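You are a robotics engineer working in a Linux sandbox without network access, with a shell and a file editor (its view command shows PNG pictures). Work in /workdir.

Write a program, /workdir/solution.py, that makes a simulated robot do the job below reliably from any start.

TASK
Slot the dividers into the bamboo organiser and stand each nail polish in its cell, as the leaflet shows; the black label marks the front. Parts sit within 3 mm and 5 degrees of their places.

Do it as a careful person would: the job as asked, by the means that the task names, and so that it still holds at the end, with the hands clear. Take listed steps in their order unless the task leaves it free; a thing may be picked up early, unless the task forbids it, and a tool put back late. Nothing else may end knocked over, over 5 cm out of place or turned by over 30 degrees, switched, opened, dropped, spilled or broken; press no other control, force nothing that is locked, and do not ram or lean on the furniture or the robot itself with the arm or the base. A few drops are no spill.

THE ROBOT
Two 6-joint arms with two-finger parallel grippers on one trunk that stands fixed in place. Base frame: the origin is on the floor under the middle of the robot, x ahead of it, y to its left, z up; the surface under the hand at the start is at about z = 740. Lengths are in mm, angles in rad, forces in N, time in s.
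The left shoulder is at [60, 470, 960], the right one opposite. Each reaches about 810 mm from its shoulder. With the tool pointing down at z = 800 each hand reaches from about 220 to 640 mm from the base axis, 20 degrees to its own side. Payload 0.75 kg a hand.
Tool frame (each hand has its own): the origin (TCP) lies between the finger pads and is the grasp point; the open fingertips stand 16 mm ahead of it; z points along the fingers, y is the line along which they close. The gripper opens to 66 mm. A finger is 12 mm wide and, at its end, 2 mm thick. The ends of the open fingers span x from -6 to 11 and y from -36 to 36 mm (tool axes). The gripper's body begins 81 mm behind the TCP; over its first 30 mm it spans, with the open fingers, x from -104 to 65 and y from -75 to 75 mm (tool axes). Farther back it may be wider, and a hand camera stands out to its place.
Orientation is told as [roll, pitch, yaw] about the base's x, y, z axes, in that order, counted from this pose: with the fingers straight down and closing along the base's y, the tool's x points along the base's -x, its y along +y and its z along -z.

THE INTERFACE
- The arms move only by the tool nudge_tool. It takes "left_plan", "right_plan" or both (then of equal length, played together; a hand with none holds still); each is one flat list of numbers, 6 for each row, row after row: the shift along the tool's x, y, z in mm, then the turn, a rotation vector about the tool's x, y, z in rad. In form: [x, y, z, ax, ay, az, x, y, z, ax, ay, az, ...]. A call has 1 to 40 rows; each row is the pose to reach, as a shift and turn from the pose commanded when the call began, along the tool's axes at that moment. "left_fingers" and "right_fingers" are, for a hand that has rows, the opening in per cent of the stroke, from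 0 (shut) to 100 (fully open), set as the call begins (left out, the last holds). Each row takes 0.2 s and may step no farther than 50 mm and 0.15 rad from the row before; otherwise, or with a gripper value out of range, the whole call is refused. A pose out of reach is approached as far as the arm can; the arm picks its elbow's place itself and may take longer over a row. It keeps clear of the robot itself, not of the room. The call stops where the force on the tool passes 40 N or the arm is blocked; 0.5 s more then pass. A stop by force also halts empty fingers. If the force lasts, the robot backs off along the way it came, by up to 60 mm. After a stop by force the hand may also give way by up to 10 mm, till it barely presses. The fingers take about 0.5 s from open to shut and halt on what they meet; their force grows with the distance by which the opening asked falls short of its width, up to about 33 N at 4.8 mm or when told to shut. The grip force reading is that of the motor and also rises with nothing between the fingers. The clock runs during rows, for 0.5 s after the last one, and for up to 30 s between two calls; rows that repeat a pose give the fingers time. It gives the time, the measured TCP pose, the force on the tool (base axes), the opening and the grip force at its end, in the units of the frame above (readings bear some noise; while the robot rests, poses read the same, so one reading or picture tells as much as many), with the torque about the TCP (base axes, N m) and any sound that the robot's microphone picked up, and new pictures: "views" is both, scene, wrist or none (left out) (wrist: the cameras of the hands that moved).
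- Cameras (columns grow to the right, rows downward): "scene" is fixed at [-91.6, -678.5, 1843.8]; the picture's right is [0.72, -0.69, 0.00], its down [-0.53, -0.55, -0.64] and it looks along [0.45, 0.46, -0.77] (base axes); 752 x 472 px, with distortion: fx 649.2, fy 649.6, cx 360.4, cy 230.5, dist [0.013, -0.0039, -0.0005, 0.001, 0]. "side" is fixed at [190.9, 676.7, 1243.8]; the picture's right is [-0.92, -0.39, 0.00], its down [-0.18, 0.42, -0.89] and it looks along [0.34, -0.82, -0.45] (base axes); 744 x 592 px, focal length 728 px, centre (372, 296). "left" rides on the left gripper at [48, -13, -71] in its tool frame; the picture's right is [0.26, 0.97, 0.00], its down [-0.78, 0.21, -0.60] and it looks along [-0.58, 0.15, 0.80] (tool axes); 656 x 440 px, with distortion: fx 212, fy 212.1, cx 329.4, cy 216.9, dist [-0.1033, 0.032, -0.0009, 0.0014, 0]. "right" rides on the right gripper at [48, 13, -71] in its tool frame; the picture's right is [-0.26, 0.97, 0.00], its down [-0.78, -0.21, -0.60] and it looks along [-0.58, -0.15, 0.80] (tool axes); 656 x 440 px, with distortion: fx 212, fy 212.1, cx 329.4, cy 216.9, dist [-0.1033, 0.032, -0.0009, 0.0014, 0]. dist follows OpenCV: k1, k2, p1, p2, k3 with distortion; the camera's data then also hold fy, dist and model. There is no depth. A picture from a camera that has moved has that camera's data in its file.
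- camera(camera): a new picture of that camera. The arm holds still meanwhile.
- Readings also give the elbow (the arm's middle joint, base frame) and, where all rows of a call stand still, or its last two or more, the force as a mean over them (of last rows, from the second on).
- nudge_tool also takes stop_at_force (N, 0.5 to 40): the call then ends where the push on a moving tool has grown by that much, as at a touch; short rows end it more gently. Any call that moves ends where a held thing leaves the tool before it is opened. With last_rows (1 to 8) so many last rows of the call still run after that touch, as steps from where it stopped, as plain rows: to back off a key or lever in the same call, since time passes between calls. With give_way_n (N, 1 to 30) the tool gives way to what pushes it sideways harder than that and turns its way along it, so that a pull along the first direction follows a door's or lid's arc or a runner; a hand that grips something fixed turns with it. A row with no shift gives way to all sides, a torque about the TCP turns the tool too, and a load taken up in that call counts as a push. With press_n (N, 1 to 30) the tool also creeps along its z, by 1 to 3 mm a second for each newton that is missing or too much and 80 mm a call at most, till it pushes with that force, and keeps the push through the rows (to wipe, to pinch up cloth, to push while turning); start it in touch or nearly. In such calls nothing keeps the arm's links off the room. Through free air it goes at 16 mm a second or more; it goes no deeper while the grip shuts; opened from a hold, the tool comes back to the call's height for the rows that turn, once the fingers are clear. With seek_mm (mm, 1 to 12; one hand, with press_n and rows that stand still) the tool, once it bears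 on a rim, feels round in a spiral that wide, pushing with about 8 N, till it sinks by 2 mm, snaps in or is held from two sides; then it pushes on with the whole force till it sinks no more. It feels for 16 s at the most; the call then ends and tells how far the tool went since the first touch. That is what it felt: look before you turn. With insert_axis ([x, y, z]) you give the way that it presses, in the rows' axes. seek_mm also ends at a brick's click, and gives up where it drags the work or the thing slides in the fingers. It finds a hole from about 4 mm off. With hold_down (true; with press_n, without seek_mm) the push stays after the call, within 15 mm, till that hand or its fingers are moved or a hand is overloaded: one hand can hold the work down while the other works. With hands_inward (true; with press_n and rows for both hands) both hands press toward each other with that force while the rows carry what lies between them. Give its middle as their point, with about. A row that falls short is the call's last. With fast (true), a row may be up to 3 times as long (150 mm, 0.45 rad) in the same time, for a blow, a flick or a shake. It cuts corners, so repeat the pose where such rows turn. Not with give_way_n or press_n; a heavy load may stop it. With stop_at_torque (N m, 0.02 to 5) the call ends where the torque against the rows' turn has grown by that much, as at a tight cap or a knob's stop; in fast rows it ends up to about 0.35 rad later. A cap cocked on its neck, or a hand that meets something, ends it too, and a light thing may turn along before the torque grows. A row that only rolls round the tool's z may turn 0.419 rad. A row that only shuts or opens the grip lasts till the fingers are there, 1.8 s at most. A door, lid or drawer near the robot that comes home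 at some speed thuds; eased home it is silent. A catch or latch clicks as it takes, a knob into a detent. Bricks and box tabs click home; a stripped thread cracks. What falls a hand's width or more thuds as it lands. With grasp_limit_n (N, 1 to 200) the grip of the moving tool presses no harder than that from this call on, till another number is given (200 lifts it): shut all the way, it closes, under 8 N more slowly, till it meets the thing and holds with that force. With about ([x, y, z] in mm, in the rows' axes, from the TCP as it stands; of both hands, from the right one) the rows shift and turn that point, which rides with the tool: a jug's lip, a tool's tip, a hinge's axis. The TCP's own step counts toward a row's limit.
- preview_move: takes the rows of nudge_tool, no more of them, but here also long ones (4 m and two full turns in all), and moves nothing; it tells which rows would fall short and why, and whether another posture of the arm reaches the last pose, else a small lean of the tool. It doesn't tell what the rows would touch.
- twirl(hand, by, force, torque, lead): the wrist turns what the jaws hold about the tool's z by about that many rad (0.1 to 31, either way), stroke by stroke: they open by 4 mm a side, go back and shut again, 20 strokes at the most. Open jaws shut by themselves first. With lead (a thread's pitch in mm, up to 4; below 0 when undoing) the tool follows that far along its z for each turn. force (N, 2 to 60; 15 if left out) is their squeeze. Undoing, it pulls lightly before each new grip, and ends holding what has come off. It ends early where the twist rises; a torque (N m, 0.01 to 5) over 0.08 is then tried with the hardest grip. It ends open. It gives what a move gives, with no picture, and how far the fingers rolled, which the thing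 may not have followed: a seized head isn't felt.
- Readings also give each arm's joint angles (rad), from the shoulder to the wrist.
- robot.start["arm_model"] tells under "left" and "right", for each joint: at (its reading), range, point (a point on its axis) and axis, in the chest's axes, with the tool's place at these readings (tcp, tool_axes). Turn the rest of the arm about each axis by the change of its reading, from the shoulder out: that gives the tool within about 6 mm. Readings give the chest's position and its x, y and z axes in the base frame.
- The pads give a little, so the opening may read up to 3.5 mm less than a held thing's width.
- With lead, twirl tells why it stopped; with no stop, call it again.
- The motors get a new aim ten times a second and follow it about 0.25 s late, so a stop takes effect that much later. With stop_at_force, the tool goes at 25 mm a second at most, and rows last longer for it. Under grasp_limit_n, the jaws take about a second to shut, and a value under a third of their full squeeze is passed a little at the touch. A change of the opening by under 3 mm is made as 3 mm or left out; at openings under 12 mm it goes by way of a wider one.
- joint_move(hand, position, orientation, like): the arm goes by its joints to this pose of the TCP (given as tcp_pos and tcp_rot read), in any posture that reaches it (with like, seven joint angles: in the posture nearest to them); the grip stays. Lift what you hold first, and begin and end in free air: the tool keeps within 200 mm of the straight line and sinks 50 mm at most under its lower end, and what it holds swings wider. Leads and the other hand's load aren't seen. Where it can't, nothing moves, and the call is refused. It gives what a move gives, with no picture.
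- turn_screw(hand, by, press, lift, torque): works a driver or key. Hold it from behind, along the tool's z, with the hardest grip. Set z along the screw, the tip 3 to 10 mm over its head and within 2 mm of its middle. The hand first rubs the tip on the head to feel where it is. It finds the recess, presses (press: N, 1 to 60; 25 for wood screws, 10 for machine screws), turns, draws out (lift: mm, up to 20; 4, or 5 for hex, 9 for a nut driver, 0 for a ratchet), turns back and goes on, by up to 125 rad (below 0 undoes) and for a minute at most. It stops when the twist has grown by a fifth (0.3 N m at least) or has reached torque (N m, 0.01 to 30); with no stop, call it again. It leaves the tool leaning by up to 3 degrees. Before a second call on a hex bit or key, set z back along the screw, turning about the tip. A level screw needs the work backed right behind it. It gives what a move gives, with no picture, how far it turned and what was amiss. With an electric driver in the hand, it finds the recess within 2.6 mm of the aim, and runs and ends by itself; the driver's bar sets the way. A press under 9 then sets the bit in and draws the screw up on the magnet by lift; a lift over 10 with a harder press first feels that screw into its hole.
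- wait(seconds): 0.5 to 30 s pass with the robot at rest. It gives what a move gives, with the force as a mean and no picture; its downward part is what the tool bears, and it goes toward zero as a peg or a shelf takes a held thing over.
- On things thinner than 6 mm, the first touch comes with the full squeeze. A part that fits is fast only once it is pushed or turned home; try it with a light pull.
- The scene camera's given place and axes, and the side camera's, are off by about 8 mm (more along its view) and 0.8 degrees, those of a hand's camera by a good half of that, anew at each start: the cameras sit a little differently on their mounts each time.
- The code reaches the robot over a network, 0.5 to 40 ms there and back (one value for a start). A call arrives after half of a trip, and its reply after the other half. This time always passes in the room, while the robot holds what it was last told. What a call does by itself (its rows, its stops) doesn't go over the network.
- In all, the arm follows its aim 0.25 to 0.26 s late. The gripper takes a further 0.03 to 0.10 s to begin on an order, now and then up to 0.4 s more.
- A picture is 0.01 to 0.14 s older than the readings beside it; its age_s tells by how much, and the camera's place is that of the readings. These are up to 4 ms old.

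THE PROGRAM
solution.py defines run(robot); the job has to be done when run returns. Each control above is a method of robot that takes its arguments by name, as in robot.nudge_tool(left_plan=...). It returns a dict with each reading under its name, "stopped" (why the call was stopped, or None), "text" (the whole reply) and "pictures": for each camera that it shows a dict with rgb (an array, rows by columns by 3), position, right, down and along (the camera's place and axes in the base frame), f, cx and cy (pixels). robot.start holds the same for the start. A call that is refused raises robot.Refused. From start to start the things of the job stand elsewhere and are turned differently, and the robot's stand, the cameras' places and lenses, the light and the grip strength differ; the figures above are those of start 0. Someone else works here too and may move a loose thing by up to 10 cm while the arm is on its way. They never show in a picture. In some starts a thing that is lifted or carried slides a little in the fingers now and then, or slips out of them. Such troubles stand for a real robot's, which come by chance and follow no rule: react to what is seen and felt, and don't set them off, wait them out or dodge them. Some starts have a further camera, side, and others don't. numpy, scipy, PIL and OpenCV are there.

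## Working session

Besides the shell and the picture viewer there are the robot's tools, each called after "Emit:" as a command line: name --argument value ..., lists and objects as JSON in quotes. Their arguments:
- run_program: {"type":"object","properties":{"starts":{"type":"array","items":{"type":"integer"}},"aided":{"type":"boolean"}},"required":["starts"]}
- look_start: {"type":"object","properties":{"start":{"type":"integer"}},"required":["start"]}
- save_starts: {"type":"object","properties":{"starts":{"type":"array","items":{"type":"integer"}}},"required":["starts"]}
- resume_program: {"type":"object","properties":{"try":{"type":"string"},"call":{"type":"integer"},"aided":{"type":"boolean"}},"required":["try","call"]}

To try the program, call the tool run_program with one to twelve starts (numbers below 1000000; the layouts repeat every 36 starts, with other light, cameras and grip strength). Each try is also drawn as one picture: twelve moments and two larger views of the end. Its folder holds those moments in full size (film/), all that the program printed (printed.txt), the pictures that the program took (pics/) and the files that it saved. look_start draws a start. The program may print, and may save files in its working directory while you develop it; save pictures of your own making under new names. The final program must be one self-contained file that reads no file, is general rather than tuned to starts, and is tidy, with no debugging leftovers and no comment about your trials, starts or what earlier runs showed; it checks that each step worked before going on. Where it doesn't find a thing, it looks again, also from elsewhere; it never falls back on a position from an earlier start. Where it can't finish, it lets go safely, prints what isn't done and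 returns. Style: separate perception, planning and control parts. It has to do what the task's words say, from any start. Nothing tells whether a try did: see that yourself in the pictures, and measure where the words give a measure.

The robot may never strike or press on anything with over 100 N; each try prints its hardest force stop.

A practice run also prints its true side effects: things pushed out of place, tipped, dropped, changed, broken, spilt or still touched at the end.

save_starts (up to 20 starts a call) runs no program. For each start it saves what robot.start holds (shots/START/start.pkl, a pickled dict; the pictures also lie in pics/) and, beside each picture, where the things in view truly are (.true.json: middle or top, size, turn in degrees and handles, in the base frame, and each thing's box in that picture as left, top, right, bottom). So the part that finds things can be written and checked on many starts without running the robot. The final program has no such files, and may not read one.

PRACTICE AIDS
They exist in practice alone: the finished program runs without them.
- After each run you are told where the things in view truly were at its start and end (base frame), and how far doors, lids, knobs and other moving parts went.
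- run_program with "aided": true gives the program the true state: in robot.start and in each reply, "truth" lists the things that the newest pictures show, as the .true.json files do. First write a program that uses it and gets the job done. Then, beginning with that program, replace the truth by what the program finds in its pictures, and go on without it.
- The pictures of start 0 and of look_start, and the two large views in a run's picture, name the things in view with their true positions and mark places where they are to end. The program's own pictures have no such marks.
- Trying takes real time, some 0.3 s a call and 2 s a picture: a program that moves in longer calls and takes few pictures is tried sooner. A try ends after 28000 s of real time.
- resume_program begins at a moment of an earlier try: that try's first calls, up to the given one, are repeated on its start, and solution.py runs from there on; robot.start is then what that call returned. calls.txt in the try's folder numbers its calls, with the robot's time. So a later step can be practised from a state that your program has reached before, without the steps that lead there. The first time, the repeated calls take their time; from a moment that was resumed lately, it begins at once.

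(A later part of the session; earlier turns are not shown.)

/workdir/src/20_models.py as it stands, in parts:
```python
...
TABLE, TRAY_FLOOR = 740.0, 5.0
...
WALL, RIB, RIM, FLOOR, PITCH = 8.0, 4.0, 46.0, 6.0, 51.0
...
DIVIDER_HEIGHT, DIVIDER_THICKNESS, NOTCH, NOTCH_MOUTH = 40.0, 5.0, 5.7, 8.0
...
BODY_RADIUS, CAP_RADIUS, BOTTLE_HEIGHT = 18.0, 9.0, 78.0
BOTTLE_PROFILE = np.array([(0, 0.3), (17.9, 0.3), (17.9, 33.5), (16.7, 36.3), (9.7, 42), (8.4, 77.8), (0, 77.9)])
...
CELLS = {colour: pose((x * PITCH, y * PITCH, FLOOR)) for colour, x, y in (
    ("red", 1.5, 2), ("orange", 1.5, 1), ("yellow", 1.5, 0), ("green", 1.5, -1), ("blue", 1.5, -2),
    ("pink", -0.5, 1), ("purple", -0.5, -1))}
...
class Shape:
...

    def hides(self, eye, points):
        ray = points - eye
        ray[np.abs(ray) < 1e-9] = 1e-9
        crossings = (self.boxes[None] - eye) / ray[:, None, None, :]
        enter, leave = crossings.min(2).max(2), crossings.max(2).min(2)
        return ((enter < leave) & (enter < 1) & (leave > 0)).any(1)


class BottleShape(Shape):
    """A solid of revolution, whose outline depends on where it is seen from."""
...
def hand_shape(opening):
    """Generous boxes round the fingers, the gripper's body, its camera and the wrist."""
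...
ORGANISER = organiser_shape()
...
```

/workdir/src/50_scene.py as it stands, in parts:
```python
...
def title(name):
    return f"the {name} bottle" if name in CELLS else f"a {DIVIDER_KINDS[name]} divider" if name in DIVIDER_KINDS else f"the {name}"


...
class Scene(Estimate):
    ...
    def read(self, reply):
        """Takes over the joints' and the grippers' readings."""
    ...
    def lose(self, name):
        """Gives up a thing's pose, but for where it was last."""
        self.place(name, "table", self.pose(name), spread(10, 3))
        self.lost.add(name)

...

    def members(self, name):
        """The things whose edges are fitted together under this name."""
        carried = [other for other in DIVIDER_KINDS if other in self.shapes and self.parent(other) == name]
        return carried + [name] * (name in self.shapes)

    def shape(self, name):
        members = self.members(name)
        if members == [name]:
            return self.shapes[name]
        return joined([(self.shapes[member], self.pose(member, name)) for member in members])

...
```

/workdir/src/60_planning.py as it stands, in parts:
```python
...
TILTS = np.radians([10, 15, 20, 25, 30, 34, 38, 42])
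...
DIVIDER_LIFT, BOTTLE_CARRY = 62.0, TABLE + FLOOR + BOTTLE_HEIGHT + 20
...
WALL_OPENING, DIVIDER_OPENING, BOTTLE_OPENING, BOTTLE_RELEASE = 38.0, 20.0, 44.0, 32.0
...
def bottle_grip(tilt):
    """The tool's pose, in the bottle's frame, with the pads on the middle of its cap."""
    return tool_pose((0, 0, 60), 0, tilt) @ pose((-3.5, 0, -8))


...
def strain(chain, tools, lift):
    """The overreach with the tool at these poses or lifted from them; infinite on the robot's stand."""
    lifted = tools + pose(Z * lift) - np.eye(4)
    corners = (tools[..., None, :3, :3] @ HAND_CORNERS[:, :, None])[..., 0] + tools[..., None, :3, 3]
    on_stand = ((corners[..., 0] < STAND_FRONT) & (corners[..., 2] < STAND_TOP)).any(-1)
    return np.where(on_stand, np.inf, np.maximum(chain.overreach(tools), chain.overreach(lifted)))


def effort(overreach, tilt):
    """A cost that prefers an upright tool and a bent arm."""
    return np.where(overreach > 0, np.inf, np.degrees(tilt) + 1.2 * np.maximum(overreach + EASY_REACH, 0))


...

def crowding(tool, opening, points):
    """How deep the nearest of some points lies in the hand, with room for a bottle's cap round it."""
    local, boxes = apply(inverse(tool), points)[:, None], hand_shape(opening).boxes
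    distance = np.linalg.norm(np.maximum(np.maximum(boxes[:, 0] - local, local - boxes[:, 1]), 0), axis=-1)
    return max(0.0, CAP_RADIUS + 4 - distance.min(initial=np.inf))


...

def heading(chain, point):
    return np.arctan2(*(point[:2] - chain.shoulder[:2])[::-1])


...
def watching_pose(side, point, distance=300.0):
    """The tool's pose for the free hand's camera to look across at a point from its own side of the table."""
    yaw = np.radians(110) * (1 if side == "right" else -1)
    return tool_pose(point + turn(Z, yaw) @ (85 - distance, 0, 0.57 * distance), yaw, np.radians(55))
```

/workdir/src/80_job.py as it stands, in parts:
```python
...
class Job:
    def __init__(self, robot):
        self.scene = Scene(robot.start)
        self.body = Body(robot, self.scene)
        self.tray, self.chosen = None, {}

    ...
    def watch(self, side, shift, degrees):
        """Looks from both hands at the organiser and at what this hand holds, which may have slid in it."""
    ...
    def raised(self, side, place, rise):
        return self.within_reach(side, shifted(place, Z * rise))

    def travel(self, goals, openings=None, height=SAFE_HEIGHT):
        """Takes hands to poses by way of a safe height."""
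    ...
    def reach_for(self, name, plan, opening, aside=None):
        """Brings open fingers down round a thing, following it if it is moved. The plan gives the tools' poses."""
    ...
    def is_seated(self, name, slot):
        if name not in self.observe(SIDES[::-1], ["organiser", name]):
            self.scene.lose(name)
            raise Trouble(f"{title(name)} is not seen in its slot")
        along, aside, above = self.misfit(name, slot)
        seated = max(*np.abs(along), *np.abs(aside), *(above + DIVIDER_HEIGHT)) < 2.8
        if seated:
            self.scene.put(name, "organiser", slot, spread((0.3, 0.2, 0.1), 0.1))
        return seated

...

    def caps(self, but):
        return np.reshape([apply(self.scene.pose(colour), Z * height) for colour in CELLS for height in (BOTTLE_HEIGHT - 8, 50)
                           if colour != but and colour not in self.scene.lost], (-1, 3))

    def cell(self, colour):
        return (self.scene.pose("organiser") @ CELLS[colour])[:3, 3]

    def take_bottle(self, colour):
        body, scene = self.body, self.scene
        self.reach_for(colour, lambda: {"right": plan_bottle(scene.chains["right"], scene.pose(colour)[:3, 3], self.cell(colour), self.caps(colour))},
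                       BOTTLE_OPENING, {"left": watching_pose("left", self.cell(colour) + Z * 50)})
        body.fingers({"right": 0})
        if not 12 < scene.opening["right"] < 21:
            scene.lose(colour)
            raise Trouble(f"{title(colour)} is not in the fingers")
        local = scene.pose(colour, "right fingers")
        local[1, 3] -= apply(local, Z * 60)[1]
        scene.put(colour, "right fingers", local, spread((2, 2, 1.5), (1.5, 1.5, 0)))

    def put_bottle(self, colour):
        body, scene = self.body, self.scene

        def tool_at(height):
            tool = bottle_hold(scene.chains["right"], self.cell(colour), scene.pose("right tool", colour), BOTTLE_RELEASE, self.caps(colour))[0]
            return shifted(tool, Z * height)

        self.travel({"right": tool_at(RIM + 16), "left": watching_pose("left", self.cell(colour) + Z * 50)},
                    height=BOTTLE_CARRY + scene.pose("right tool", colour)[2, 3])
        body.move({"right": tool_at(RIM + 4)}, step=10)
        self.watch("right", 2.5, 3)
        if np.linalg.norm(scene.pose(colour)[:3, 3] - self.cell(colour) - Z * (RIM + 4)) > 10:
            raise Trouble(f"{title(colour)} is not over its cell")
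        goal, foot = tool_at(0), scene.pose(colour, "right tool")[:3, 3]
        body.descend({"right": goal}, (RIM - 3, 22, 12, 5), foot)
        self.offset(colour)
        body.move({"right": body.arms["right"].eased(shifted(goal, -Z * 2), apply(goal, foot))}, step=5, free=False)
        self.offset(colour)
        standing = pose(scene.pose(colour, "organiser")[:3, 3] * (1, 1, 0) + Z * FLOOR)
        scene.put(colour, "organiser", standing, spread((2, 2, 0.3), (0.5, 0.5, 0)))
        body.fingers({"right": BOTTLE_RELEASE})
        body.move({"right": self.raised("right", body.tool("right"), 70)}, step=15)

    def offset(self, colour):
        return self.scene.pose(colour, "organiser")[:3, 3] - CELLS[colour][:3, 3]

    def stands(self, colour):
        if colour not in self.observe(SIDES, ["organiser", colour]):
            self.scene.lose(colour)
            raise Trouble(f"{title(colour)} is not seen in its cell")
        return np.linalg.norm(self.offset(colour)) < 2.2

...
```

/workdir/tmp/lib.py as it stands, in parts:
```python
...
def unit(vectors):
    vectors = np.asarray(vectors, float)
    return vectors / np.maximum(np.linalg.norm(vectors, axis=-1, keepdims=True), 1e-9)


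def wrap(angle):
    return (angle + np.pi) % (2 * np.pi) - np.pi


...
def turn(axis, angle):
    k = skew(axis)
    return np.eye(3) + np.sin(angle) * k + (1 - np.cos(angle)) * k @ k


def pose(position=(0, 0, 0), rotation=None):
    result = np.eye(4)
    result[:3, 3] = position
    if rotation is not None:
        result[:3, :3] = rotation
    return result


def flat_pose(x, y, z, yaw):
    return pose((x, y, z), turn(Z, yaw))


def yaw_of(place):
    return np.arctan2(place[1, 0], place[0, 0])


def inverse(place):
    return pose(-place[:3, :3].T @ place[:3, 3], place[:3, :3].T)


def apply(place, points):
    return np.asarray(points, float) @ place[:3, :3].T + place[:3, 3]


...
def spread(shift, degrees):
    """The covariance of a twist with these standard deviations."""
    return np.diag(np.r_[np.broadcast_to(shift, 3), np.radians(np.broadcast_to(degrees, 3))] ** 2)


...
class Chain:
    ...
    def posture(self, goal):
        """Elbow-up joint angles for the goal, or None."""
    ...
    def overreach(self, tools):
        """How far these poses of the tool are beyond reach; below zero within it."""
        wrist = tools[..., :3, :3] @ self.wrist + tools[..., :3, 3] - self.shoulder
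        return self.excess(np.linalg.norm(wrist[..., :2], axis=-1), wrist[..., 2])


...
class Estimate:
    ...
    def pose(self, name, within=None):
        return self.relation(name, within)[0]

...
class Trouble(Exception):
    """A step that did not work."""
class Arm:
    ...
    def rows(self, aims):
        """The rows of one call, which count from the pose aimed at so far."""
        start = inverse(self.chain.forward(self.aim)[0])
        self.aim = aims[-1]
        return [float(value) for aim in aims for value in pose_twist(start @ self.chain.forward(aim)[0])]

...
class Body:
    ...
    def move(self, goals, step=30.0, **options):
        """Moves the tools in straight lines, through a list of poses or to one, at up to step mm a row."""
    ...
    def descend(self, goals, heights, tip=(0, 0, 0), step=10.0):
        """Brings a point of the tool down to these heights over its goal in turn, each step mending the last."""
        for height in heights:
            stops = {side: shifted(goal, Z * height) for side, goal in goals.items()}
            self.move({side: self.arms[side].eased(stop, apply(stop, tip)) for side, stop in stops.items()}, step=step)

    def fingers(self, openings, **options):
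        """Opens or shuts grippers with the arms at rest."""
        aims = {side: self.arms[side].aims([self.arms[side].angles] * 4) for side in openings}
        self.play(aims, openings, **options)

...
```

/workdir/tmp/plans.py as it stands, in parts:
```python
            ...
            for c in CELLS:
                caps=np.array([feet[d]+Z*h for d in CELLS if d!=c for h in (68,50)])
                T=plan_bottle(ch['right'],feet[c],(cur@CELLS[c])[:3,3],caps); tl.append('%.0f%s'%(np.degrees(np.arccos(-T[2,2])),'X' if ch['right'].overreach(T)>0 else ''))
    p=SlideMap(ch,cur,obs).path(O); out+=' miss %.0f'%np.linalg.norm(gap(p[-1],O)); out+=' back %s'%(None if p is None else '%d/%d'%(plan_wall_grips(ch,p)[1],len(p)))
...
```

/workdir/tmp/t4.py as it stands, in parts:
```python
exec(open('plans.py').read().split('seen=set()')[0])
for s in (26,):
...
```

```bash
cd /workdir && python - <<'E'
p='src/60_planning.py'; s=open(p).read()
a=s.index('def crowding'); b=s.index('def heading')
s=s[:a]+'''def crowding(tools, opening, points):
    """For each pose of the tool, how deep the nearest of some points lies in the hand, with 3 mm to spare."""
    near = points[cKDTree(tools[:, :3, 3]).query(points)[0] < 190]
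    boxes, depths = hand_shape(opening).boxes, np.zeros(len(tools))
    for index, tool in enumerate(tools if len(near) else ()):
        local = apply(inverse(tool), near)[:, None]
        depths[index] = max(0.0, 3 + np.minimum(local - boxes[:, 0], boxes[:, 1] - local).min(-1).max())
    return depths


def bottle_costs(chain, tools, opening, obstacles):
    """The cost of holding a standing bottle with the tool at each of these poses."""
    aside = wrap(np.arctan2(tools[:, 1, 2], tools[:, 0, 2]) - heading(chain, tools[0, :3, 3]))
    costs = effort(strain(chain, tools, BOTTLE_CARRY - TABLE - FLOOR), 0) + 6 * np.abs(aside)
    costs[np.abs(aside) > 1.2] = np.inf
    costs[np.isfinite(costs)] += 5 * crowding(tools[np.isfinite(costs)], opening, obstacles) if np.isfinite(costs).any() else 0
    return costs


def plan_bottle(chain, source, cell, obstacles):
    """The tool's pose for taking a bottle, and the bottle's pose in its cell: turned as it stood, if that can be."""
    angles = np.radians(np.arange(0, 360, 10))
    turns = np.array([flat_pose(0, 0, 0, angle) for angle in angles])
    turning = 30 * np.minimum(np.abs(wrap(angles[:, None] - angles)), 0.5)
    best = np.inf, None
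    for tilt in TILTS[2:]:
        grips = turns @ bottle_grip(tilt)
        costs = (np.degrees(tilt) + turning + bottle_costs(chain, source @ grips, BOTTLE_OPENING, obstacles)[:, None]
                 + bottle_costs(chain, cell @ grips, BOTTLE_RELEASE, obstacles))
        taken, put = np.unravel_index(costs.argmin(), costs.shape)
        if costs[taken, put] < best[0]:
            best = costs[taken, put], (source @ grips[taken], turns[put] @ inverse(turns[taken]))
    return best[1]


'''+s[b:]
open(p,'w').write(s)

p='src/20_models.py'; s=open(p).read()
s=s.replace('''    def hides(self, eye, points):
        ray = points - eye
''','''    def surface(self):
        """Points on the shape that a hand has to keep clear of."""
        return self.rows[::4, :3]

    def hides(self, eye, points):
        ray = points - eye
''')
s=s.replace('''    def hides(self, eye, points):
        way = unit(eye - points)
''','''    def surface(self):
        heights = np.r_[1, 17, 34, 48:BOTTLE_HEIGHT:9.8]
        return np.array([turn(Z, angle) @ (np.interp(z, *BOTTLE_PROFILE[1:-1].T[::-1]), 0, z)
                         for z in heights for angle in np.arange(0, 6.2, np.pi / 5)])

    def hides(self, eye, points):
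        way = unit(eye - points)
''')
open(p,'w').write(s)

p='src/50_scene.py'; s=open(p).read()
s=s.replace('''    def members(self, name):''','''    def obstacles(self, but):
        """Points on all things that stand about, but for one."""
        return np.vstack([apply(self.pose(name), shape.surface()) for name, shape in self.shapes.items()
                          if name != but and name not in self.lost])

    def members(self, name):''')
open(p,'w').write(s)

p='src/80_job.py'; s=open(p).read()
a=s.index('    def caps(self'); b=s.index('    def offset(self')
s=s[:a]+'''    def cell(self, colour):
        return self.scene.pose("organiser") @ CELLS[colour]

    def take_bottle(self, colour):
        body, scene = self.body, self.scene

        def plan():
            found = plan_bottle(scene.chains["right"], scene.pose(colour), self.cell(colour), scene.obstacles(colour))
            if found is None:
                raise Trouble(f"{title(colour)} is out of reach")
            self.turns[colour] = found[1]
            return {"right": found[0]}

        self.reach_for(colour, plan, BOTTLE_OPENING, {"left": watching_pose("left", apply(self.cell(colour), Z * 50))})
        body.fingers({"right": 0})
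        if not 12 < scene.opening["right"] < 21:
            scene.lose(colour)
            raise Trouble(f"{title(colour)} is not in the fingers")
        local = scene.pose(colour, "right fingers")
        local[1, 3] -= apply(local, Z * 60)[1]
        scene.put(colour, "right fingers", local, spread((2, 2, 1.5), (1.5, 1.5, 0)))

    def put_bottle(self, colour):
        body, scene = self.body, self.scene

        def tool_at(height):
            return self.cell(colour) @ pose(Z * height) @ self.turns[colour] @ scene.pose("right tool", colour)

        self.travel({"right": tool_at(RIM + 22), "left": watching_pose("left", apply(self.cell(colour), Z * 50))},
                    height=BOTTLE_CARRY + scene.pose("right tool", colour)[2, 3])
        body.move({"right": tool_at(RIM + 12)}, step=10)
        self.watch("right", 5, 3)
        if np.linalg.norm(self.offset(colour) - Z * (RIM + 12)) > 10:
            raise Trouble(f"{title(colour)} is not over its cell")
        foot = scene.pose(colour, "right tool")[:3, 3]
        for heights in ((RIM - 3, 22, 11, 2.5), (16, 9, 2.5), (16, 9, 2.5)):
            body.descend({"right": tool_at(0)}, heights, foot)
            if np.hypot(*self.offset(colour)[:2]) < 1.1:
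                break
        standing = flat_pose(*scene.pose(colour, "organiser")[:2, 3], FLOOR, yaw_of(self.turns[colour]))
        scene.put(colour, "organiser", standing, spread((2, 2, 0.3), (0.5, 0.5, 0)))
        body.fingers({"right": BOTTLE_RELEASE})
        body.move({"right": self.raised("right", body.tool("right"), 70)}, step=15)

'''+s[b:]
s=s.replace("self.tray, self.chosen = None, {}","self.tray, self.chosen, self.turns = None, {}, {}")
s=s.replace("seated = max(*np.abs(along), *np.abs(aside), *(above + DIVIDER_HEIGHT)) < 2.8","seated = max(*np.abs(along), *np.abs(aside)) < 4 and above.max() + DIVIDER_HEIGHT < 2.5")
s=s.replace("np.linalg.norm(self.offset(colour)) < 2.2","np.linalg.norm(self.offset(colour)) < 2.0")
open(p,'w').write(s)
E
python build.py dev/hooks.py; cd tmp; python - <<'E'
s=open('plans.py').read()
s=s.replace("caps=np.array([feet[d]+Z*h for d in CELLS if d!=c for h in (68,50)])","k_=list(CELLS).index(c); caps=np.vstack([apply(pose(feet[d]) if i>k_ else cur@CELLS[d],BottleShape(d).surface()) for i,d in enumerate(CELLS) if d!=c]+[apply(cur,ORGANISER.surface())])")
s=s.replace("T=plan_bottle(ch['right'],feet[c],(cur@CELLS[c])[:3,3],caps); tl.append('%.0f%s'%(np.degrees(np.arccos(-T[2,2])),'X' if ch['right'].overreach(T)>0 else ''))",
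"T,tu=plan_bottle(ch['right'],pose(feet[c]),cur@CELLS[c],caps); P=cur@CELLS[c]@tu@inverse(pose(feet[c]))@T; tl.append('%.0f/%.0f/%.0f/c%.0f%s'%(np.degrees(np.arccos(-T[2,2])),np.degrees(np.arctan2(T[1,2],T[0,2])),np.degrees(yaw_of(tu)),max(crowding(T[None],44,caps),crowding(P[None],32,caps))[0],'X' if ch['right'].posture(T) is None or ch['right'].posture(P) is None else ''))")
open('plans.py','w').write(s)
E
time python plans.py 0 1 2 9 26 30 | sed 's/np.float64//g; s/.*back//'
```

```text
 21/25 25 10 10 25 10 10 10 | 30/60/0/c0 20/40/-0/c0 20/10/-0/c0 20/20/0/c0 20/30/-0/c0 20/40/-0/c0 20/30/-0/c0
 20/20 20 10 10 15 10 10 20 | 25/60/0/c0 20/20/0/c0 20/20/0/c0 30/20/0/c0 20/20/0/c0 20/20/0/c0 20/20/0/c0
 21/22 10 10 10 10 10 10 15 | 25/60/0/c0 20/40/-0/c0 20/30/-0/c0 42/10/-0/c1 20/40/-0/c0 20/30/-0/c0 30/40/-0/c0
 17/17 15 15 15 15 10 15 30 | 20/30/-0/c0 20/20/0/c0 20/20/0/c0 20/20/0/c0 20/20/0/c0 20/40/-0/c0 20/30/-0/c0
 22/22 25 15 15 34 30 30 34 | 20/40/-0/c0 20/40/-0/c0 20/40/-0/c0 20/40/-0/c0 20/40/-0/c0 20/50/0/c0 20/80/-0/c0
 21/21 10 10 10 10 10 10 10 | 25/60/0/c0 20/60/0/c0 20/30/-0/c0 30/20/0/c0 20/40/-0/c0 20/40/-0/c0 20/30/-0/c0
real	0m16.239s
user	0m15.228s
sys	0m0.403s
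```

Emit:
run_program --starts '[0,2,5,6,26]' --aided true

```text
start 0: the program ran to its end; ended at 551 s after 358 calls; force stops 0; side effects: org short0 is still touched; picture: runs/021_start0/film.png
truly, at the start (base frame, mm): long divider middle [565.0, 236.0, 765.0], turned 0.0 degrees; long divider middle [565.0, 170.0, 765.0], turned 0.0 degrees; long divider middle [565.0, 104.0, 765.0], turned 0.0 degrees; short divider middle [565.0, 269.0, 765.0], turned 0.0 degrees; short divider middle [565.0, 203.0, 765.0], turned 0.0 degrees; short divider middle [565.0, 137.0, 765.0], turned 0.0 degrees; short divider middle [565.0, 71.0, 765.0], turned 0.0 degrees; nail polish bottle middle [592.0, -437.0, 784.0], turned -90.0 degrees; nail polish bottle middle [528.0, -363.0, 784.0], turned -90.0 degrees; nail polish bottle middle [464.0, -437.0, 784.0], turned -90.0 degrees; nail polish bottle middle [656.0, -363.0, 784.0], turned -90.0 degrees; nail polish bottle middle [464.0, -363.0, 784.0], turned -90.0 degrees; nail polish bottle middle [528.0, -437.0, 784.0], turned -90.0 degrees; nail polish bottle middle [592.0, -363.0, 784.0], turned -90.0 degrees; bamboo organiser middle [540.0, -140.0, 763.0], turned -90.0 degrees; white tray middle [560.0, -400.0, 745.0], turned -90.0 degrees
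truly, at the end (base frame, mm): long divider middle [242.0, -9.0, 766.0], turned -90.0 degrees; long divider middle [293.0, -9.0, 766.0], turned -90.0 degrees; long divider middle [345.0, -9.0, 766.0], turned -90.0 degrees; short divider middle [289.0, -87.0, 863.0], turned 0.0 degrees; short divider middle [293.0, -34.0, 766.0], turned 0.0 degrees; short divider middle [293.0, 17.0, 766.0], turned 0.0 degrees; short divider middle [294.0, 68.0, 766.0], turned 0.0 degrees; nail polish bottle middle [592.0, -437.0, 784.0], turned -90.0 degrees; nail polish bottle middle [528.0, -363.0, 784.0], turned -90.0 degrees; nail polish bottle middle [464.0, -437.0, 784.0], turned -90.0 degrees; nail polish bottle middle [656.0, -363.0, 784.0], turned -90.0 degrees; nail polish bottle middle [464.0, -363.0, 784.0], turned -90.0 degrees; nail polish bottle middle [528.0, -437.0, 784.0], turned -90.0 degrees; nail polish bottle middle [592.0, -363.0, 784.0], turned -90.0 degrees; bamboo organiser middle [294.0, -9.0, 763.0], turned -90.0 degrees; white tray middle [560.0, -400.0, 745.0], turned -90.0 degrees
 TROUBLE a long divider does not find its second groove
[138] TROUBLE a long divider does not find its second groove
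[157] TROUBLE a long divider does not go all the way down
[171] TROUBLE a long divider is not over its slot
[256] TROUBLE a short divider does not go all the way down
[311] TROUBLE a short divider does not go all the way down
[357] TROUBLE a short divider does not find its first groove
[358] TROUBLE the left hand cannot reach [317. -83. 851.]
[358] TROUBLE the left hand cannot reach [317. -83. 851.]
[358] TROUBLE the left hand cannot reach [317. -83. 851.]
[358] TROUBLE the left hand cannot reach [317. -83. 851.]
[358] TROUBLE the left hand cannot reach [317. -83. 851.]
[358] TROUBLE the left hand cannot reach [317. -83. 851.]
[358] TROUBLE the left hand cannot reach [317. -83. 851.]
Not done: the left hand cannot reach [317. -83. 851.]
calls 358 looks 144 real 719 cpu 45

start 2: the program ran to its end; ended at 709 s after 438 calls; force stops 0; side effects: none; picture: runs/021_start2/film.png
truly, at the start (base frame, mm): long divider middle [605.0, 421.0, 765.0], turned -2.0 degrees; long divider middle [603.0, 355.0, 765.0], turned -2.0 degrees; long divider middle [601.0, 289.0, 765.0], turned -2.0 degrees; short divider middle [606.0, 454.0, 765.0], turned -2.0 degrees; short divider middle [604.0, 388.0, 765.0], turned -2.0 degrees; short divider middle [602.0, 322.0, 765.0], turned -2.0 degrees; short divider middle [600.0, 256.0, 765.0], turned -2.0 degrees; nail polish bottle middle [642.0, -237.0, 784.0], turned -90.0 degrees; nail polish bottle middle [578.0, -163.0, 784.0], turned -90.0 degrees; nail polish bottle middle [514.0, -237.0, 784.0], turned -90.0 degrees; nail polish bottle middle [706.0, -163.0, 784.0], turned -90.0 degrees; nail polish bottle middle [514.0, -163.0, 784.0], turned -90.0 degrees; nail polish bottle middle [578.0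, -237.0, 784.0], turned -90.0 degrees; nail polish bottle middle [642.0, -163.0, 784.0], turned -90.0 degrees; bamboo organiser middle [590.0, 60.0, 763.0], turned -90.0 degrees; divider tray middle [603.0, 355.0, 749.0], turned -92.0 degrees
truly, at the end (base frame, mm): long divider middle [538.0, 60.0, 766.0], turned -90.0 degrees; long divider middle [589.0, 60.0, 766.0], turned -90.0 degrees; long divider middle [640.0, 60.0, 766.0], turned -90.0 degrees; short divider middle [589.0, -17.0, 766.0], turned 0.0 degrees; short divider middle [589.0, 35.0, 766.0], turned 0.0 degrees; short divider middle [589.0, 85.0, 766.0], turned 0.0 degrees; short divider middle [589.0, 136.0, 766.0], turned 0.0 degrees; nail polish bottle middle [664.0, 160.0, 785.0], turned -82.0 degrees; nail polish bottle middle [665.0, 110.0, 785.0], turned -90.0 degrees; nail polish bottle middle [665.0, 60.0, 785.0], turned -93.0 degrees; nail polish bottle middle [664.0, 9.0, 785.0], turned -91.0 degrees; nail polish bottle middle [664.0, -43.0, 785.0], turned -90.0 degrees; nail polish bottle middle [562.0, 110.0, 785.0], turned -90.0 degrees; nail polish bottle middle [562.0, 8.0, 785.0], turned -94.0 degrees; white tray middle [610.0, -200.0, 745.0], turned -90.0 degrees; divider tray middle [603.0, 354.0, 749.0], turned -92.0 degrees
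[84] TROUBLE a long divider is not over its slot
[98] TROUBLE a long divider does not find its second groove
[112] TROUBLE a long divider does not find its second groove
[126] TROUBLE a long divider does not find its second groove
[136] TROUBLE a long divider does not find its first groove
[267] TROUBLE the red bottle slipped out of the fingers
[398] TROUBLE the purple bottle slipped out of the fingers
calls 438 looks 158 real 876 cpu 47

start 5: the program ran to its end; ended at 684 s after 427 calls; force stops 0; side effects: none; picture: runs/021_start5/film.png
truly, at the start (base frame, mm): long divider middle [557.0, 290.0, 765.0], turned -5.0 degrees; long divider middle [551.0, 224.0, 765.0], turned -5.0 degrees; long divider middle [546.0, 158.0, 765.0], turned -5.0 degrees; short divider middle [559.0, 323.0, 765.0], turned -5.0 degrees; short divider middle [554.0, 257.0, 765.0], turned -5.0 degrees; short divider middle [549.0, 191.0, 765.0], turned -5.0 degrees; short divider middle [544.0, 125.0, 765.0], turned -5.0 degrees; nail polish bottle middle [592.0, -387.0, 784.0], turned -90.0 degrees; nail polish bottle middle [528.0, -313.0, 784.0], turned -90.0 degrees; nail polish bottle middle [464.0, -387.0, 784.0], turned -90.0 degrees; nail polish bottle middle [656.0, -313.0, 784.0], turned -90.0 degrees; nail polish bottle middle [464.0, -313.0, 784.0], turned -90.0 degrees; nail polish bottle middle [528.0, -387.0, 784.0], turned -90.0 degrees; nail polish bottle middle [592.0, -313.0, 784.0], turned -90.0 degrees; bamboo organiser middle [540.0, -90.0, 763.0], turned -90.0 degrees; mirror leaflet middle [699.0, 860.0, 873.0], turned -90.0 degrees
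truly, at the end (base frame, mm): long divider middle [485.0, -97.0, 766.0], turned -89.0 degrees; long divider middle [536.0, -96.0, 766.0], turned -89.0 degrees; long divider middle [587.0, -95.0, 766.0], turned -89.0 degrees; short divider middle [537.0, -172.0, 766.0], turned 1.0 degrees; short divider middle [536.0, -121.0, 766.0], turned 1.0 degrees; short divider middle [535.0, -71.0, 766.0], turned 1.0 degrees; short divider middle [534.0, -20.0, 766.0], turned 1.0 degrees; nail polish bottle middle [610.0, 8.0, 785.0], turned -89.0 degrees; nail polish bottle middle [612.0, -43.0, 785.0], turned -85.0 degrees; nail polish bottle middle [612.0, -95.0, 785.0], turned -88.0 degrees; nail polish bottle middle [614.0, -145.0, 785.0], turned -89.0 degrees; nail polish bottle middle [615.0, -197.0, 785.0], turned -88.0 degrees; nail polish bottle middle [509.0, -46.0, 785.0], turned -88.0 degrees; nail polish bottle middle [511.0, -149.0, 785.0], turned -88.0 degrees; divider tray middle [551.0, 223.0, 749.0], turned -95.0 degrees; bamboo organiser middle [535.0, -96.0, 763.0], turned -89.0 degrees
[31] TROUBLE a long divider is not over its slot
[45] TROUBLE a long divider does not find its second groove
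[59] TROUBLE a long divider does not find its second groove
[95] TROUBLE a long divider does not find its first groove
[266] TROUBLE the red bottle is not in the middle of its cell
[293] TROUBLE the orange bottle slipped out of the fingers
calls 427 looks 155 real 851 cpu 46

start 6: the program ran to its end; ended at 633 s after 384 calls; force stops 0; side effects: none; picture: runs/021_start6/film.png
truly, at the start (base frame, mm): long divider middle [565.0, 332.0, 765.0], turned -2.0 degrees; long divider middle [563.0, 266.0, 765.0], turned -2.0 degrees; long divider middle [561.0, 200.0, 765.0], turned -2.0 degrees; short divider middle [566.0, 365.0, 765.0], turned -2.0 degrees; short divider middle [564.0, 299.0, 765.0], turned -2.0 degrees; short divider middle [562.0, 233.0, 765.0], turned -2.0 degrees; short divider middle [560.0, 167.0, 765.0], turned -2.0 degrees; nail polish bottle middle [592.0, -337.0, 784.0], turned -90.0 degrees; nail polish bottle middle [528.0, -263.0, 784.0], turned -90.0 degrees; nail polish bottle middle [464.0, -337.0, 784.0], turned -90.0 degrees; nail polish bottle middle [656.0, -263.0, 784.0], turned -90.0 degrees; nail polish bottle middle [464.0, -263.0, 784.0], turned -90.0 degrees; nail polish bottle middle [528.0, -337.0, 784.0], turned -90.0 degrees; nail polish bottle middle [592.0, -263.0, 784.0], turned -90.0 degrees; bamboo organiser middle [540.0, -40.0, 763.0], turned -90.0 degrees; white tray middle [560.0, -300.0, 745.0], turned -90.0 degrees
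truly, at the end (base frame, mm): long divider middle [488.0, -35.0, 766.0], turned -90.0 degrees; long divider middle [539.0, -35.0, 766.0], turned -90.0 degrees; long divider middle [590.0, -35.0, 766.0], turned -90.0 degrees; short divider middle [539.0, -112.0, 766.0], turned 0.0 degrees; short divider middle [539.0, -61.0, 766.0], turned 0.0 degrees; short divider middle [539.0, -10.0, 766.0], turned 0.0 degrees; short divider middle [538.0, 42.0, 766.0], turned 0.0 degrees; nail polish bottle middle [614.0, 65.0, 785.0], turned -90.0 degrees; nail polish bottle middle [613.0, 15.0, 785.0], turned -88.0 degrees; nail polish bottle middle [614.0, -35.0, 785.0], turned -90.0 degrees; nail polish bottle middle [615.0, -86.0, 785.0], turned -90.0 degrees; nail polish bottle middle [616.0, -138.0, 785.0], turned -91.0 degrees; nail polish bottle middle [512.0, 15.0, 785.0], turned -92.0 degrees; nail polish bottle middle [514.0, -87.0, 785.0], turned -90.0 degrees; divider tray middle [563.0, 267.0, 749.0], turned -92.0 degrees; white tray middle [560.0, -300.0, 745.0], turned -90.0 degrees
[66] TROUBLE a long divider does not find its second groove
[201] TROUBLE a short divider is not over its slot
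[326] TROUBLE the pink bottle slipped out of the fingers
calls 384 looks 139 real 741 cpu 44

start 26: the program ran to its end; ended at 392 s after 251 calls; force stops 0; side effects: org short3 is still touched; picture: runs/021_start26/film.png
truly, at the start (base frame, mm): long divider middle [548.0, 223.0, 765.0], turned 2.0 degrees; long divider middle [550.0, 157.0, 765.0], turned 2.0 degrees; long divider middle [553.0, 91.0, 765.0], turned 2.0 degrees; short divider middle [546.0, 256.0, 765.0], turned 2.0 degrees; short divider middle [549.0, 190.0, 765.0], turned 2.0 degrees; short divider middle [551.0, 124.0, 765.0], turned 2.0 degrees; short divider middle [554.0, 58.0, 765.0], turned 2.0 degrees; nail polish bottle middle [592.0, -437.0, 784.0], turned -90.0 degrees; nail polish bottle middle [528.0, -363.0, 784.0], turned -90.0 degrees; nail polish bottle middle [464.0, -437.0, 784.0], turned -90.0 degrees; nail polish bottle middle [656.0, -363.0, 784.0], turned -90.0 degrees; nail polish bottle middle [464.0, -363.0, 784.0], turned -90.0 degrees; nail polish bottle middle [528.0, -437.0, 784.0], turned -90.0 degrees; nail polish bottle middle [592.0, -363.0, 784.0], turned -90.0 degrees; mirror leaflet middle [698.0, 810.0, 873.0], turned -90.0 degrees; bamboo organiser middle [540.0, -140.0, 763.0], turned -90.0 degrees
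truly, at the end (base frame, mm): long divider middle [345.0, -98.0, 766.0], turned -154.0 degrees; long divider middle [367.0, -144.0, 766.0], turned -154.0 degrees; long divider middle [390.0, -191.0, 766.0], turned -154.0 degrees; short divider middle [546.0, 255.0, 765.0], turned 2.0 degrees; short divider middle [549.0, 190.0, 765.0], turned 2.0 degrees; short divider middle [551.0, 124.0, 765.0], turned 2.0 degrees; short divider middle [443.0, -125.0, 807.0], turned -63.0 degrees; nail polish bottle middle [592.0, -437.0, 784.0], turned -90.0 degrees; nail polish bottle middle [528.0, -363.0, 784.0], turned -90.0 degrees; nail polish bottle middle [464.0, -437.0, 784.0], turned -90.0 degrees; nail polish bottle middle [656.0, -363.0, 784.0], turned -90.0 degrees; nail polish bottle middle [464.0, -363.0, 784.0], turned -90.0 degrees; nail polish bottle middle [528.0, -437.0, 784.0], turned -90.0 degrees; nail polish bottle middle [592.0, -363.0, 784.0], turned -90.0 degrees; bamboo organiser middle [367.0, -144.0, 763.0], turned -154.0 degrees; white tray middle [560.0, -400.0, 745.0], turned -90.0 degrees
[76] TROUBLE a long divider does not find its first groove
[162] TROUBLE a short divider is not over its slot
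[176] TROUBLE a short divider does not find its second groove
[190] TROUBLE a short divider does not find its second groove
[204] TROUBLE a short divider does not find its second groove
[215] TROUBLE the left hand cannot reach [ 435. -109.  807.]
[226] TROUBLE the left hand cannot reach [ 434. -109.  807.]
[240] TROUBLE a short divider does not find its second groove
[251] TROUBLE the left hand cannot reach [ 435. -109.  807.]
Not done: the left hand cannot reach [ 435. -109.  807.]
calls 251 looks 100 real 497 cpu 35
```

```bash
cd /workdir; cat > tmp/ins.sh <<'E'
#!/bin/bash
for r in "$@"; do echo "== $r"; grep -h "along\|TROUBLE.*divider\|TROUBLE.*reach\|t=.*put_div" /workdir/runs/$r/dbg.txt | cut -c1-90 | sed 's/      put_divider/ /; s/ F \[.*//' | awk '{ if ($0 ~ /^\[/ && $0 !~ /TROUBLE/) printf "\n%s", $0; else printf " |%s", $0}' | sed 's/  */ /g; s/along/a/g; s/side/s/g; s/ up/ u/g; s/put_divider divider/D/; s/\[[0-9]*\] TROUBLE a [a-z]* divider//g; s/is_seated/S/; s/does not//; s/ t=[0-9]*//; s/\[ /[/g; s/ \]/]/g' | cut -c1-210; echo; done
E
chmod +x tmp/ins.sh; tmp/ins.sh 021_start0 021_start2 021_start5 021_start26
```

```text
== 021_start0

[44] D 2 | a 2.7 s [0. -1.4] u [19.9 38.6] | a -0.3 s [-0.2 -1.1] u [-4.1 -0.5] |  find its first groove
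[54] D 2 | a 1.3 s [1.5 0.6] u [24. 42.3] | a 1.4 s [0.1 2.8] u [-11.5 7.4] | a -0.5 s [0.4 0.5] u [-8.5 6.6] | a -1.1 s [-1.6 -0.5] u [-8.8 -9.4] | S a 0.7 s [0.4 -0.4] u [-40.2 -40.5]
[80] D 4 | a 1.8 s [0.2 1.] u [12.4 41.7] | is not over its slot
[85] D 4 | a 4.3 s [0.3 0.3] u [24.8 45.6] | a 2.1 s [-0.2 -1.2] u [-8.5 4.6] | a 0.1 s [-0.5 -0.4] u [-9.6 5.1] | a -0.1 s [-0.8 -0.5] u [-10.1 -7.7] | S a 0.8 s [-0.5 -0.5] u [-39.8 -40.4]
[111] D 6 | a 5.1 s [1.6 -0.8] u [22.5 43.] | a 1.9 s [1.3 1.2] u [-11.3 4.8] | a -1.9 s [1.3 0.9] u [-8.2 5.9] | a 2.3 s [0.3 0.3] u [-9.1 -0.8] |  find its second groove
[125] D 6 | a 2.2 s [-0.2 0.3] u [23.4 42.3] | a 1.5 s [0.9 -1.] u [-11.3 5.3] | a -2.7 s [1.3 0.6] u [-10.5 3.] | a 5.0 s [-2.5 2.1] u [-10.3 0.5] |  find its second groove
[139] D 6 | a 2.6 s [0.1 -0.5] u [25.2 44.5] | a 1.5 s [0.8 -1.5] u [-10.2 4.1] | a 0.3 s [1.3 0.1] u [-9.3 6.6] | a -0.3 s [0.2 -0.6] u [-10.4 -7.5] | S a 5.4 s [0.3 -0.7] u [-30.1 -12.9] |  go all the way dow
[167] D 6 | a -4.2 s [-0.1 1.6] u [18.4 34.] | is not over its slot
[172] D 6 | a 1.4 s [0.6 -0.6] u [24.2 41.1] | a 1.9 s [1.4 -1.7] u [-10.2 5.9] | a -0.1 s [1.6 0.9] u [-8.9 7.4] | a 0.2 s [0.3 -0.6] u [-13.1 -5.8] | S a 0.8 s [-0.1 0.2] u [-39.8 -40.2]
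[212] D 1 | a 1.7 s [1.3 0.2] u [25. 44.7] | a 1.6 s [1.7 1.4] u [-11.9 8.] | a -0.2 s [0.6 1.2] u [-7.5 6.1] | a -0.7 s [0.1 -1.6] u [-7.5 -6.6] | S a -0.1 s [0.8 -0.2] u [-40.5 -39.4]
[238] D 3 | a 2.3 s [-0.7 -1.2] u [21.4 44.] | a 8.6 s [-0.2 1.7] u [-9.6 7.3] | a 2.9 s [0.6 2.] u [-6. 9.5] | a 5.3 s [-0.3 -0.8] u [-9.6 -6.4] | S a 4.6 s [-0. 0.] u [-39.8 -39.2] |  go all the way down | is
[267] D 3 | a -2.9 s [1. 0.6] u [21.2 37.] | a 3.4 s [-0.4 1.3] u [-8.9 8.] | a 0.5 s [0.3 1.9] u [-9.5 5.5] | a 0.5 s [-1.5 -1.6] u [-11.4 -3.4] | S a -0.0 s [-0.4 -0.4] u [-40. -39.3]
[293] D 5 | a 2.2 s [0.2 -0.8] u [22. 44.5] | a 7.9 s [-0.1 2.] u [-8.5 2.4] | a 6.3 s [1. 4.9] u [-7.7 6.5] | a 7.4 s [-1.3 -1.7] u [-9.4 -5.9] | S a 6.0 s [-0.1 0.2] u [-39.6 -39.8] |  go all the way down | i
[322] D 5 | a -3.8 s [-1.1 -1.3] u [22.5 38.6] | a 2.4 s [-0.2 3.] u [-10.9 7.5] | a 0.7 s [-0.7 -0.3] u [-8.3 6.8] | a 0.5 s [-0.4 -1.2] u [-7.7 -4.8] | S a -0.1 s [-0. 0.] u [-39.6 -39.6]
[348] D 7 | a 4.8 s [1.9 1.7] u [21.4 38.6] | a -2.5 s [0.5 -0.4] u [-1. -14.3] |  find its first groove
[358] D 7 |[358] TROUBLE the left hand cannot reach [317. -83. 851.]
[358] D 7 |[358] TROUBLE the left hand cannot reach [317. -83. 851.]
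[358] D 7 |[358] TROUBLE the left hand cannot reach [317. -83. 851.]
[358] D 7 |[358] TROUBLE the left hand cannot reach [317. -83. 851.]
[358] D 7 |[358] TROUBLE the left hand cannot reach [317. -83. 851.]
[358] D 7 |[358] TROUBLE the left hand cannot reach [317. -83. 851.]
[358] D 7 |[358] TROUBLE the left hand cannot reach [317. -83. 851.]

== 021_start2

[28] D 2 | a 3.5 s [0.3 -0.7] u [23. 44.8] | a 0.6 s [-0.8 -1.5] u [-12.3 4.7] | a -0.2 s [-1.4 -1.7] u [-10.6 4.] | a 0.1 s [-0.5 0.8] u [-11. -9.6] | S a 1.6 s [-0.5 0.3] u [-40.2 -39.4]
[54] D 4 | a 1.8 s [0.6 -0.8] u [22.1 41.3] | a 0.4 s [1.6 -0.2] u [-10. 5.5] | a -0.5 s [0.7 -1.3] u [-6.5 8.7] | a 0.0 s [1.2 -0.1] u [-12.6 -4.5] | S a 0.7 s [0.6 0.5] u [-40.1 -40.]
[80] D 6 | a 4.1 s [0. -1.8] u [11. 51.5] | is not over its slot
[85] D 6 | a 0.7 s [-2.4 -0.6] u [22.1 37.7] | a 1.3 s [-0. -1.5] u [-10.9 4.8] | a -0.8 s [-1.1 -2.9] u [-8.1 5.4] | a 3.1 s [0.4 5.8] u [-10.5 0.9] |  find its second groove
[99] D 6 | a 3.3 s [0.1 -0.] u [22.2 42.9] | a -0.5 s [0.6 0.] u [-4.5 0.4] | a -0.1 s [1.4 0.1] u [-6.1 9.7] | a -1.1 s [1.5 3.2] u [-3.9 0.2] |  find its second groove
[113] D 6 | a -0.4 s [-0. 0.6] u [20.5 37.1] | a 0.4 s [0.1 0.5] u [-8.1 4.9] | a 0.4 s [0.1 0.2] u [-8.3 6.7] | a 1.4 s [0.7 0.3] u [-10. -1.2] |  find its second groove
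[127] D 6 | a 3.0 s [0.6 -0.6] u [21.8 41.9] | a -0.5 s [0.8 1.9] u [-4.4 1.5] |  find its first groove
[137] D 6 | a 1.6 s [-2.3 -1.4] u [22.8 41.1] | a 0.6 s [0.7 2.2] u [-7.8 3.8] | a 0.3 s [-0.6 -0.5] u [-7.9 6.1] | a 1.1 s [0.4 -0.7] u [-8. -7.3] | S a 0.9 s [-0.1 -0.6] u [-40.4 -39.6]
[163] D 1 | a 1.7 s [1.7 0.] u [23. 42.3] | a 0.4 s [-0. -1.6] u [-10.4 4.9] | a -1.0 s [0.1 -1.] u [-9.1 4.6] | a -0.9 s [-0.2 -0.] u [-8.7 -3.9] | S a 0.3 s [-0.3 -1.2] u [-40.7 -39.4]
[189] D 3 | a 2.2 s [-0.2 -1.2] u [24.2 43.7] | a 1.2 s [1.2 0.7] u [-11.3 5.2] | a -1.1 s [-0.2 -1.1] u [-9.8 4.3] | a -1.4 s [0.5 0.1] u [-8.4 -6.9] | S a -0.3 s [-0.2 -0.1] u [-40.8 -39.6]
[215] D 5 | a 1.6 s [-0.6 -0.5] u [24.4 44.] | a 3.0 s [0.8 1.4] u [-12.6 6.1] | a -1.0 s [-0.5 -0.4] u [-8.6 5.1] | a -1.1 s [-0.3 0.1] u [-9.5 -5.2] | S a 0.6 s [0.6 -0.2] u [-39.8 -39.5]
[241] D 7 | a -0.0 s [-0.1 -0.4] u [25.1 42.9] | a 4.0 s [0.6 1.1] u [-11.8 8.5] | a 2.4 s [0.5 1.7] u [-8.7 6.1] | a -1.0 s [0.2 -0.] u [-10.3 -5.8] | S a -0.0 s [-0.3 -0.4] u [-39.8 -39.9]

== 021_start5

[27] D 2 | a 2.6 s [-0.1 0.7] u [15.6 46.3] | is not over its slot
[32] D 2 | a 2.8 s [1.3 1.1] u [24.5 42.5] | a -0.2 s [-1.6 -1.1] u [-11.8 4.5] | a -0.6 s [0.2 -0.] u [-8.2 6.4] | a 0.7 s [-0.7 0.2] u [-9.3 -2.1] |  find its second groove
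[46] D 2 | a 1.1 s [0.6 -1.3] u [25.1 42.6] | a 1.5 s [-1.1 -1.3] u [-8.9 5.7] | a -0.1 s [-1.2 -2.7] u [-11.3 1.9] | a 0.1 s [-0.8 5.6] u [-8.8 -0.5] |  find its second groove
[60] D 2 | a 1.1 s [1.7 0.1] u [26.7 45.1] | a 3.9 s [-2.3 -2.2] u [-9.9 7.1] | a -1.4 s [-1.1 -2.3] u [-8.6 4.2] | a 0.0 s [-0.8 0.] u [-9.5 -8.5] | S a 0.6 s [0.1 -0.4] u [-40.4 -40.6]
[86] D 4 | a 6.1 s [0.5 1.2] u [22.1 40.6] | a -0.6 s [-0.3 1.] u [-3.6 -0.4] |  find its first groove
[96] D 4 | a -2.6 s [-0.4 -0.4] u [24.4 36.2] | a 0.5 s [-0.6 0.4] u [-10. 6.9] | a -0.1 s [-0.4 -0.9] u [-5.7 8.5] | a -0.3 s [-0.3 -1.3] u [-9.4 -7.1] | S a 0.2 s [-0. -0.3] u [-40.4 -40.3]
[122] D 6 | a 3.8 s [2.1 1.4] u [21. 44.2] | a 0.7 s [0.7 3.3] u [-9.9 2.5] | a 0.5 s [0. -1.2] u [-9.4 5.] | a 0.3 s [-0. 0.3] u [-11.5 -6.2] | S a 1.2 s [0.4 0.3] u [-39.9 -39.6]
[148] D 1 | a 1.4 s [0.5 -0.1] u [22.8 42.4] | a 1.6 s [0.7 -0.4] u [-11.2 8.2] | a -1.8 s [-0.2 -0.3] u [-9.3 4.2] | a -1.4 s [-0.4 -0.3] u [-9.1 -9.3] | S a -1.2 s [0.2 -0.3] u [-39.7 -39.2]
[174] D 3 | a 1.8 s [-1.5 -1.5] u [20.3 40.3] | a 2.1 s [1. -1.1] u [-10.1 9.2] | a -0.4 s [-1.1 -1.4] u [-6.2 8.7] | a -1.3 s [-1. -0.6] u [-9.2 -3.9] | S a 0.1 s [-1. -1.6] u [-39.4 -38.5]
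[200] D 5 | a 0.1 s [3.1 1.2] u [18.5 37.5] | a 1.7 s [0.4 0.5] u [-13.2 6.8] | a -2.7 s [0.6 -0.1] u [-10.7 2.] | a -2.5 s [-0.1 0.3] u [-11.8 -10.6] | S a -1.3 s [-0.2 -0.5] u [-39.8 -39.6]
[226] D 7 | a 0.6 s [-0.4 -1.9] u [23.4 42.9] | a 3.1 s [0.1 0.9] u [-10.9 7.3] | a -2.2 s [-0.3 -0.6] u [-10.3 3.3] | a -1.8 s [-0.1 -0.3] u [-10.9 -8.8] | S a -0.5 s [0.1 0.1] u [-40.4 -39.5]

== 021_start26

[41] D 2 | a 5.0 s [-1.4 0.2] u [21.6 42.1] | a 0.6 s [-0.2 0.4] u [-11.4 3.7] | a -0.6 s [0.5 -0.2] u [-7.1 7.5] | a 0.2 s [-1.3 -0.5] u [-11.8 -3.7] | S a 0.8 s [0.3 0.2] u [-40.2 -39.6]
[67] D 4 | a 2.2 s [-1.4 -1.6] u [21.5 41.7] | a -0.0 s [0.9 0.3] u [-3.1 -1.9] |  find its first groove
[77] D 4 | a 3.4 s [-0.2 -0.3] u [24.9 44.2] | a 1.2 s [0.1 -0.1] u [-8.5 4.2] | a 0.1 s [0.3 -0.] u [-8.5 6.9] | a -0.1 s [-0.3 -0.4] u [-7.1 -8.4] | S a 0.1 s [0. -0.3] u [-40.3 -39.6]
[103] D 6 | a 3.1 s [1.4 -0.4] u [19.2 40.3] | a 1.3 s [0.7 -2.3] u [-11.7 6.] | a 0.9 s [0.3 -0.2] u [-10.3 6.5] | a 0.6 s [0.5 0.3] u [-9.3 -8.2] | S a 0.3 s [0.2 0.2] u [-40.9 -39.5]
[158] D 1 | a -2.1 s [1.7 -3.2] u [23.4 50.3] | is not over its slot
[163] D 1 | a 1.6 s [-2.1 -1.6] u [25.8 42.6] | a -3.8 s [-0.8 0.4] u [-12.2 2.] | a -3.2 s [-0.3 -0.9] u [-10.5 2.4] | a -0.5 s [-1.2 0.1] u [-16.3 1.8] |  find its second groove
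[177] D 1 | a 3.2 s [0.2 0.2] u [24.5 42.1] | a 1.2 s [-0.1 1.6] u [-12.1 4.] | a -4.1 s [0.1 1.] u [-11. 1.1] | a -0.5 s [-1.4 -1.1] u [-5.4 1.1] |  find its second groove
[191] D 1 | a 2.5 s [1. 1.] u [25.8 44.2] | a 2.5 s [-2.1 -0.5] u [-7.2 11.3] | a -0.4 s [-0.4 0.6] u [-5.9 9.1] | a 0.5 s [-2.1 -0.1] u [-4. 0.4] |  find its second groove
[205] D 1 | a 2.9 s [-0.3 0.5] u [25.4 43.7] | a 0.2 s [-1.5 -1.5] u [-9.4 7.] | a -1.1 s [0.6 -0.4] u [-7.7 5.9] |[215] TROUBLE the left hand cannot reach [435. -109. 807.]
[216] D 1 | a 3.1 s [0.3 1.8] u [21.4 39.6] | a 2.1 s [0.8 1.6] u [-10.1 7.7] | a -1.4 s [0.4 0.8] u [-9. 4.9] |[226] TROUBLE the left hand cannot reach [434. -109. 807.]
[227] D 1 | a 2.1 s [-0.3 1.1] u [22.7 39.6] | a 1.3 s [0.8 2.] u [-10.3 5.2] | a -2.9 s [0.7 0.1] u [-8.1 4.7] | a 0.5 s [-0.3 -1.] u [-3.7 0.] |  find its second groove
[241] D 1 | a 1.8 s [1.8 1.5] u [21.8 42.6] | a 0.3 s [1.4 1.2] u [-11.6 8.6] | a -0.9 s [0.3 0.8] u [-7.7 6.2] |[251] TROUBLE the left hand cannot reach [435. -109. 807.]
```

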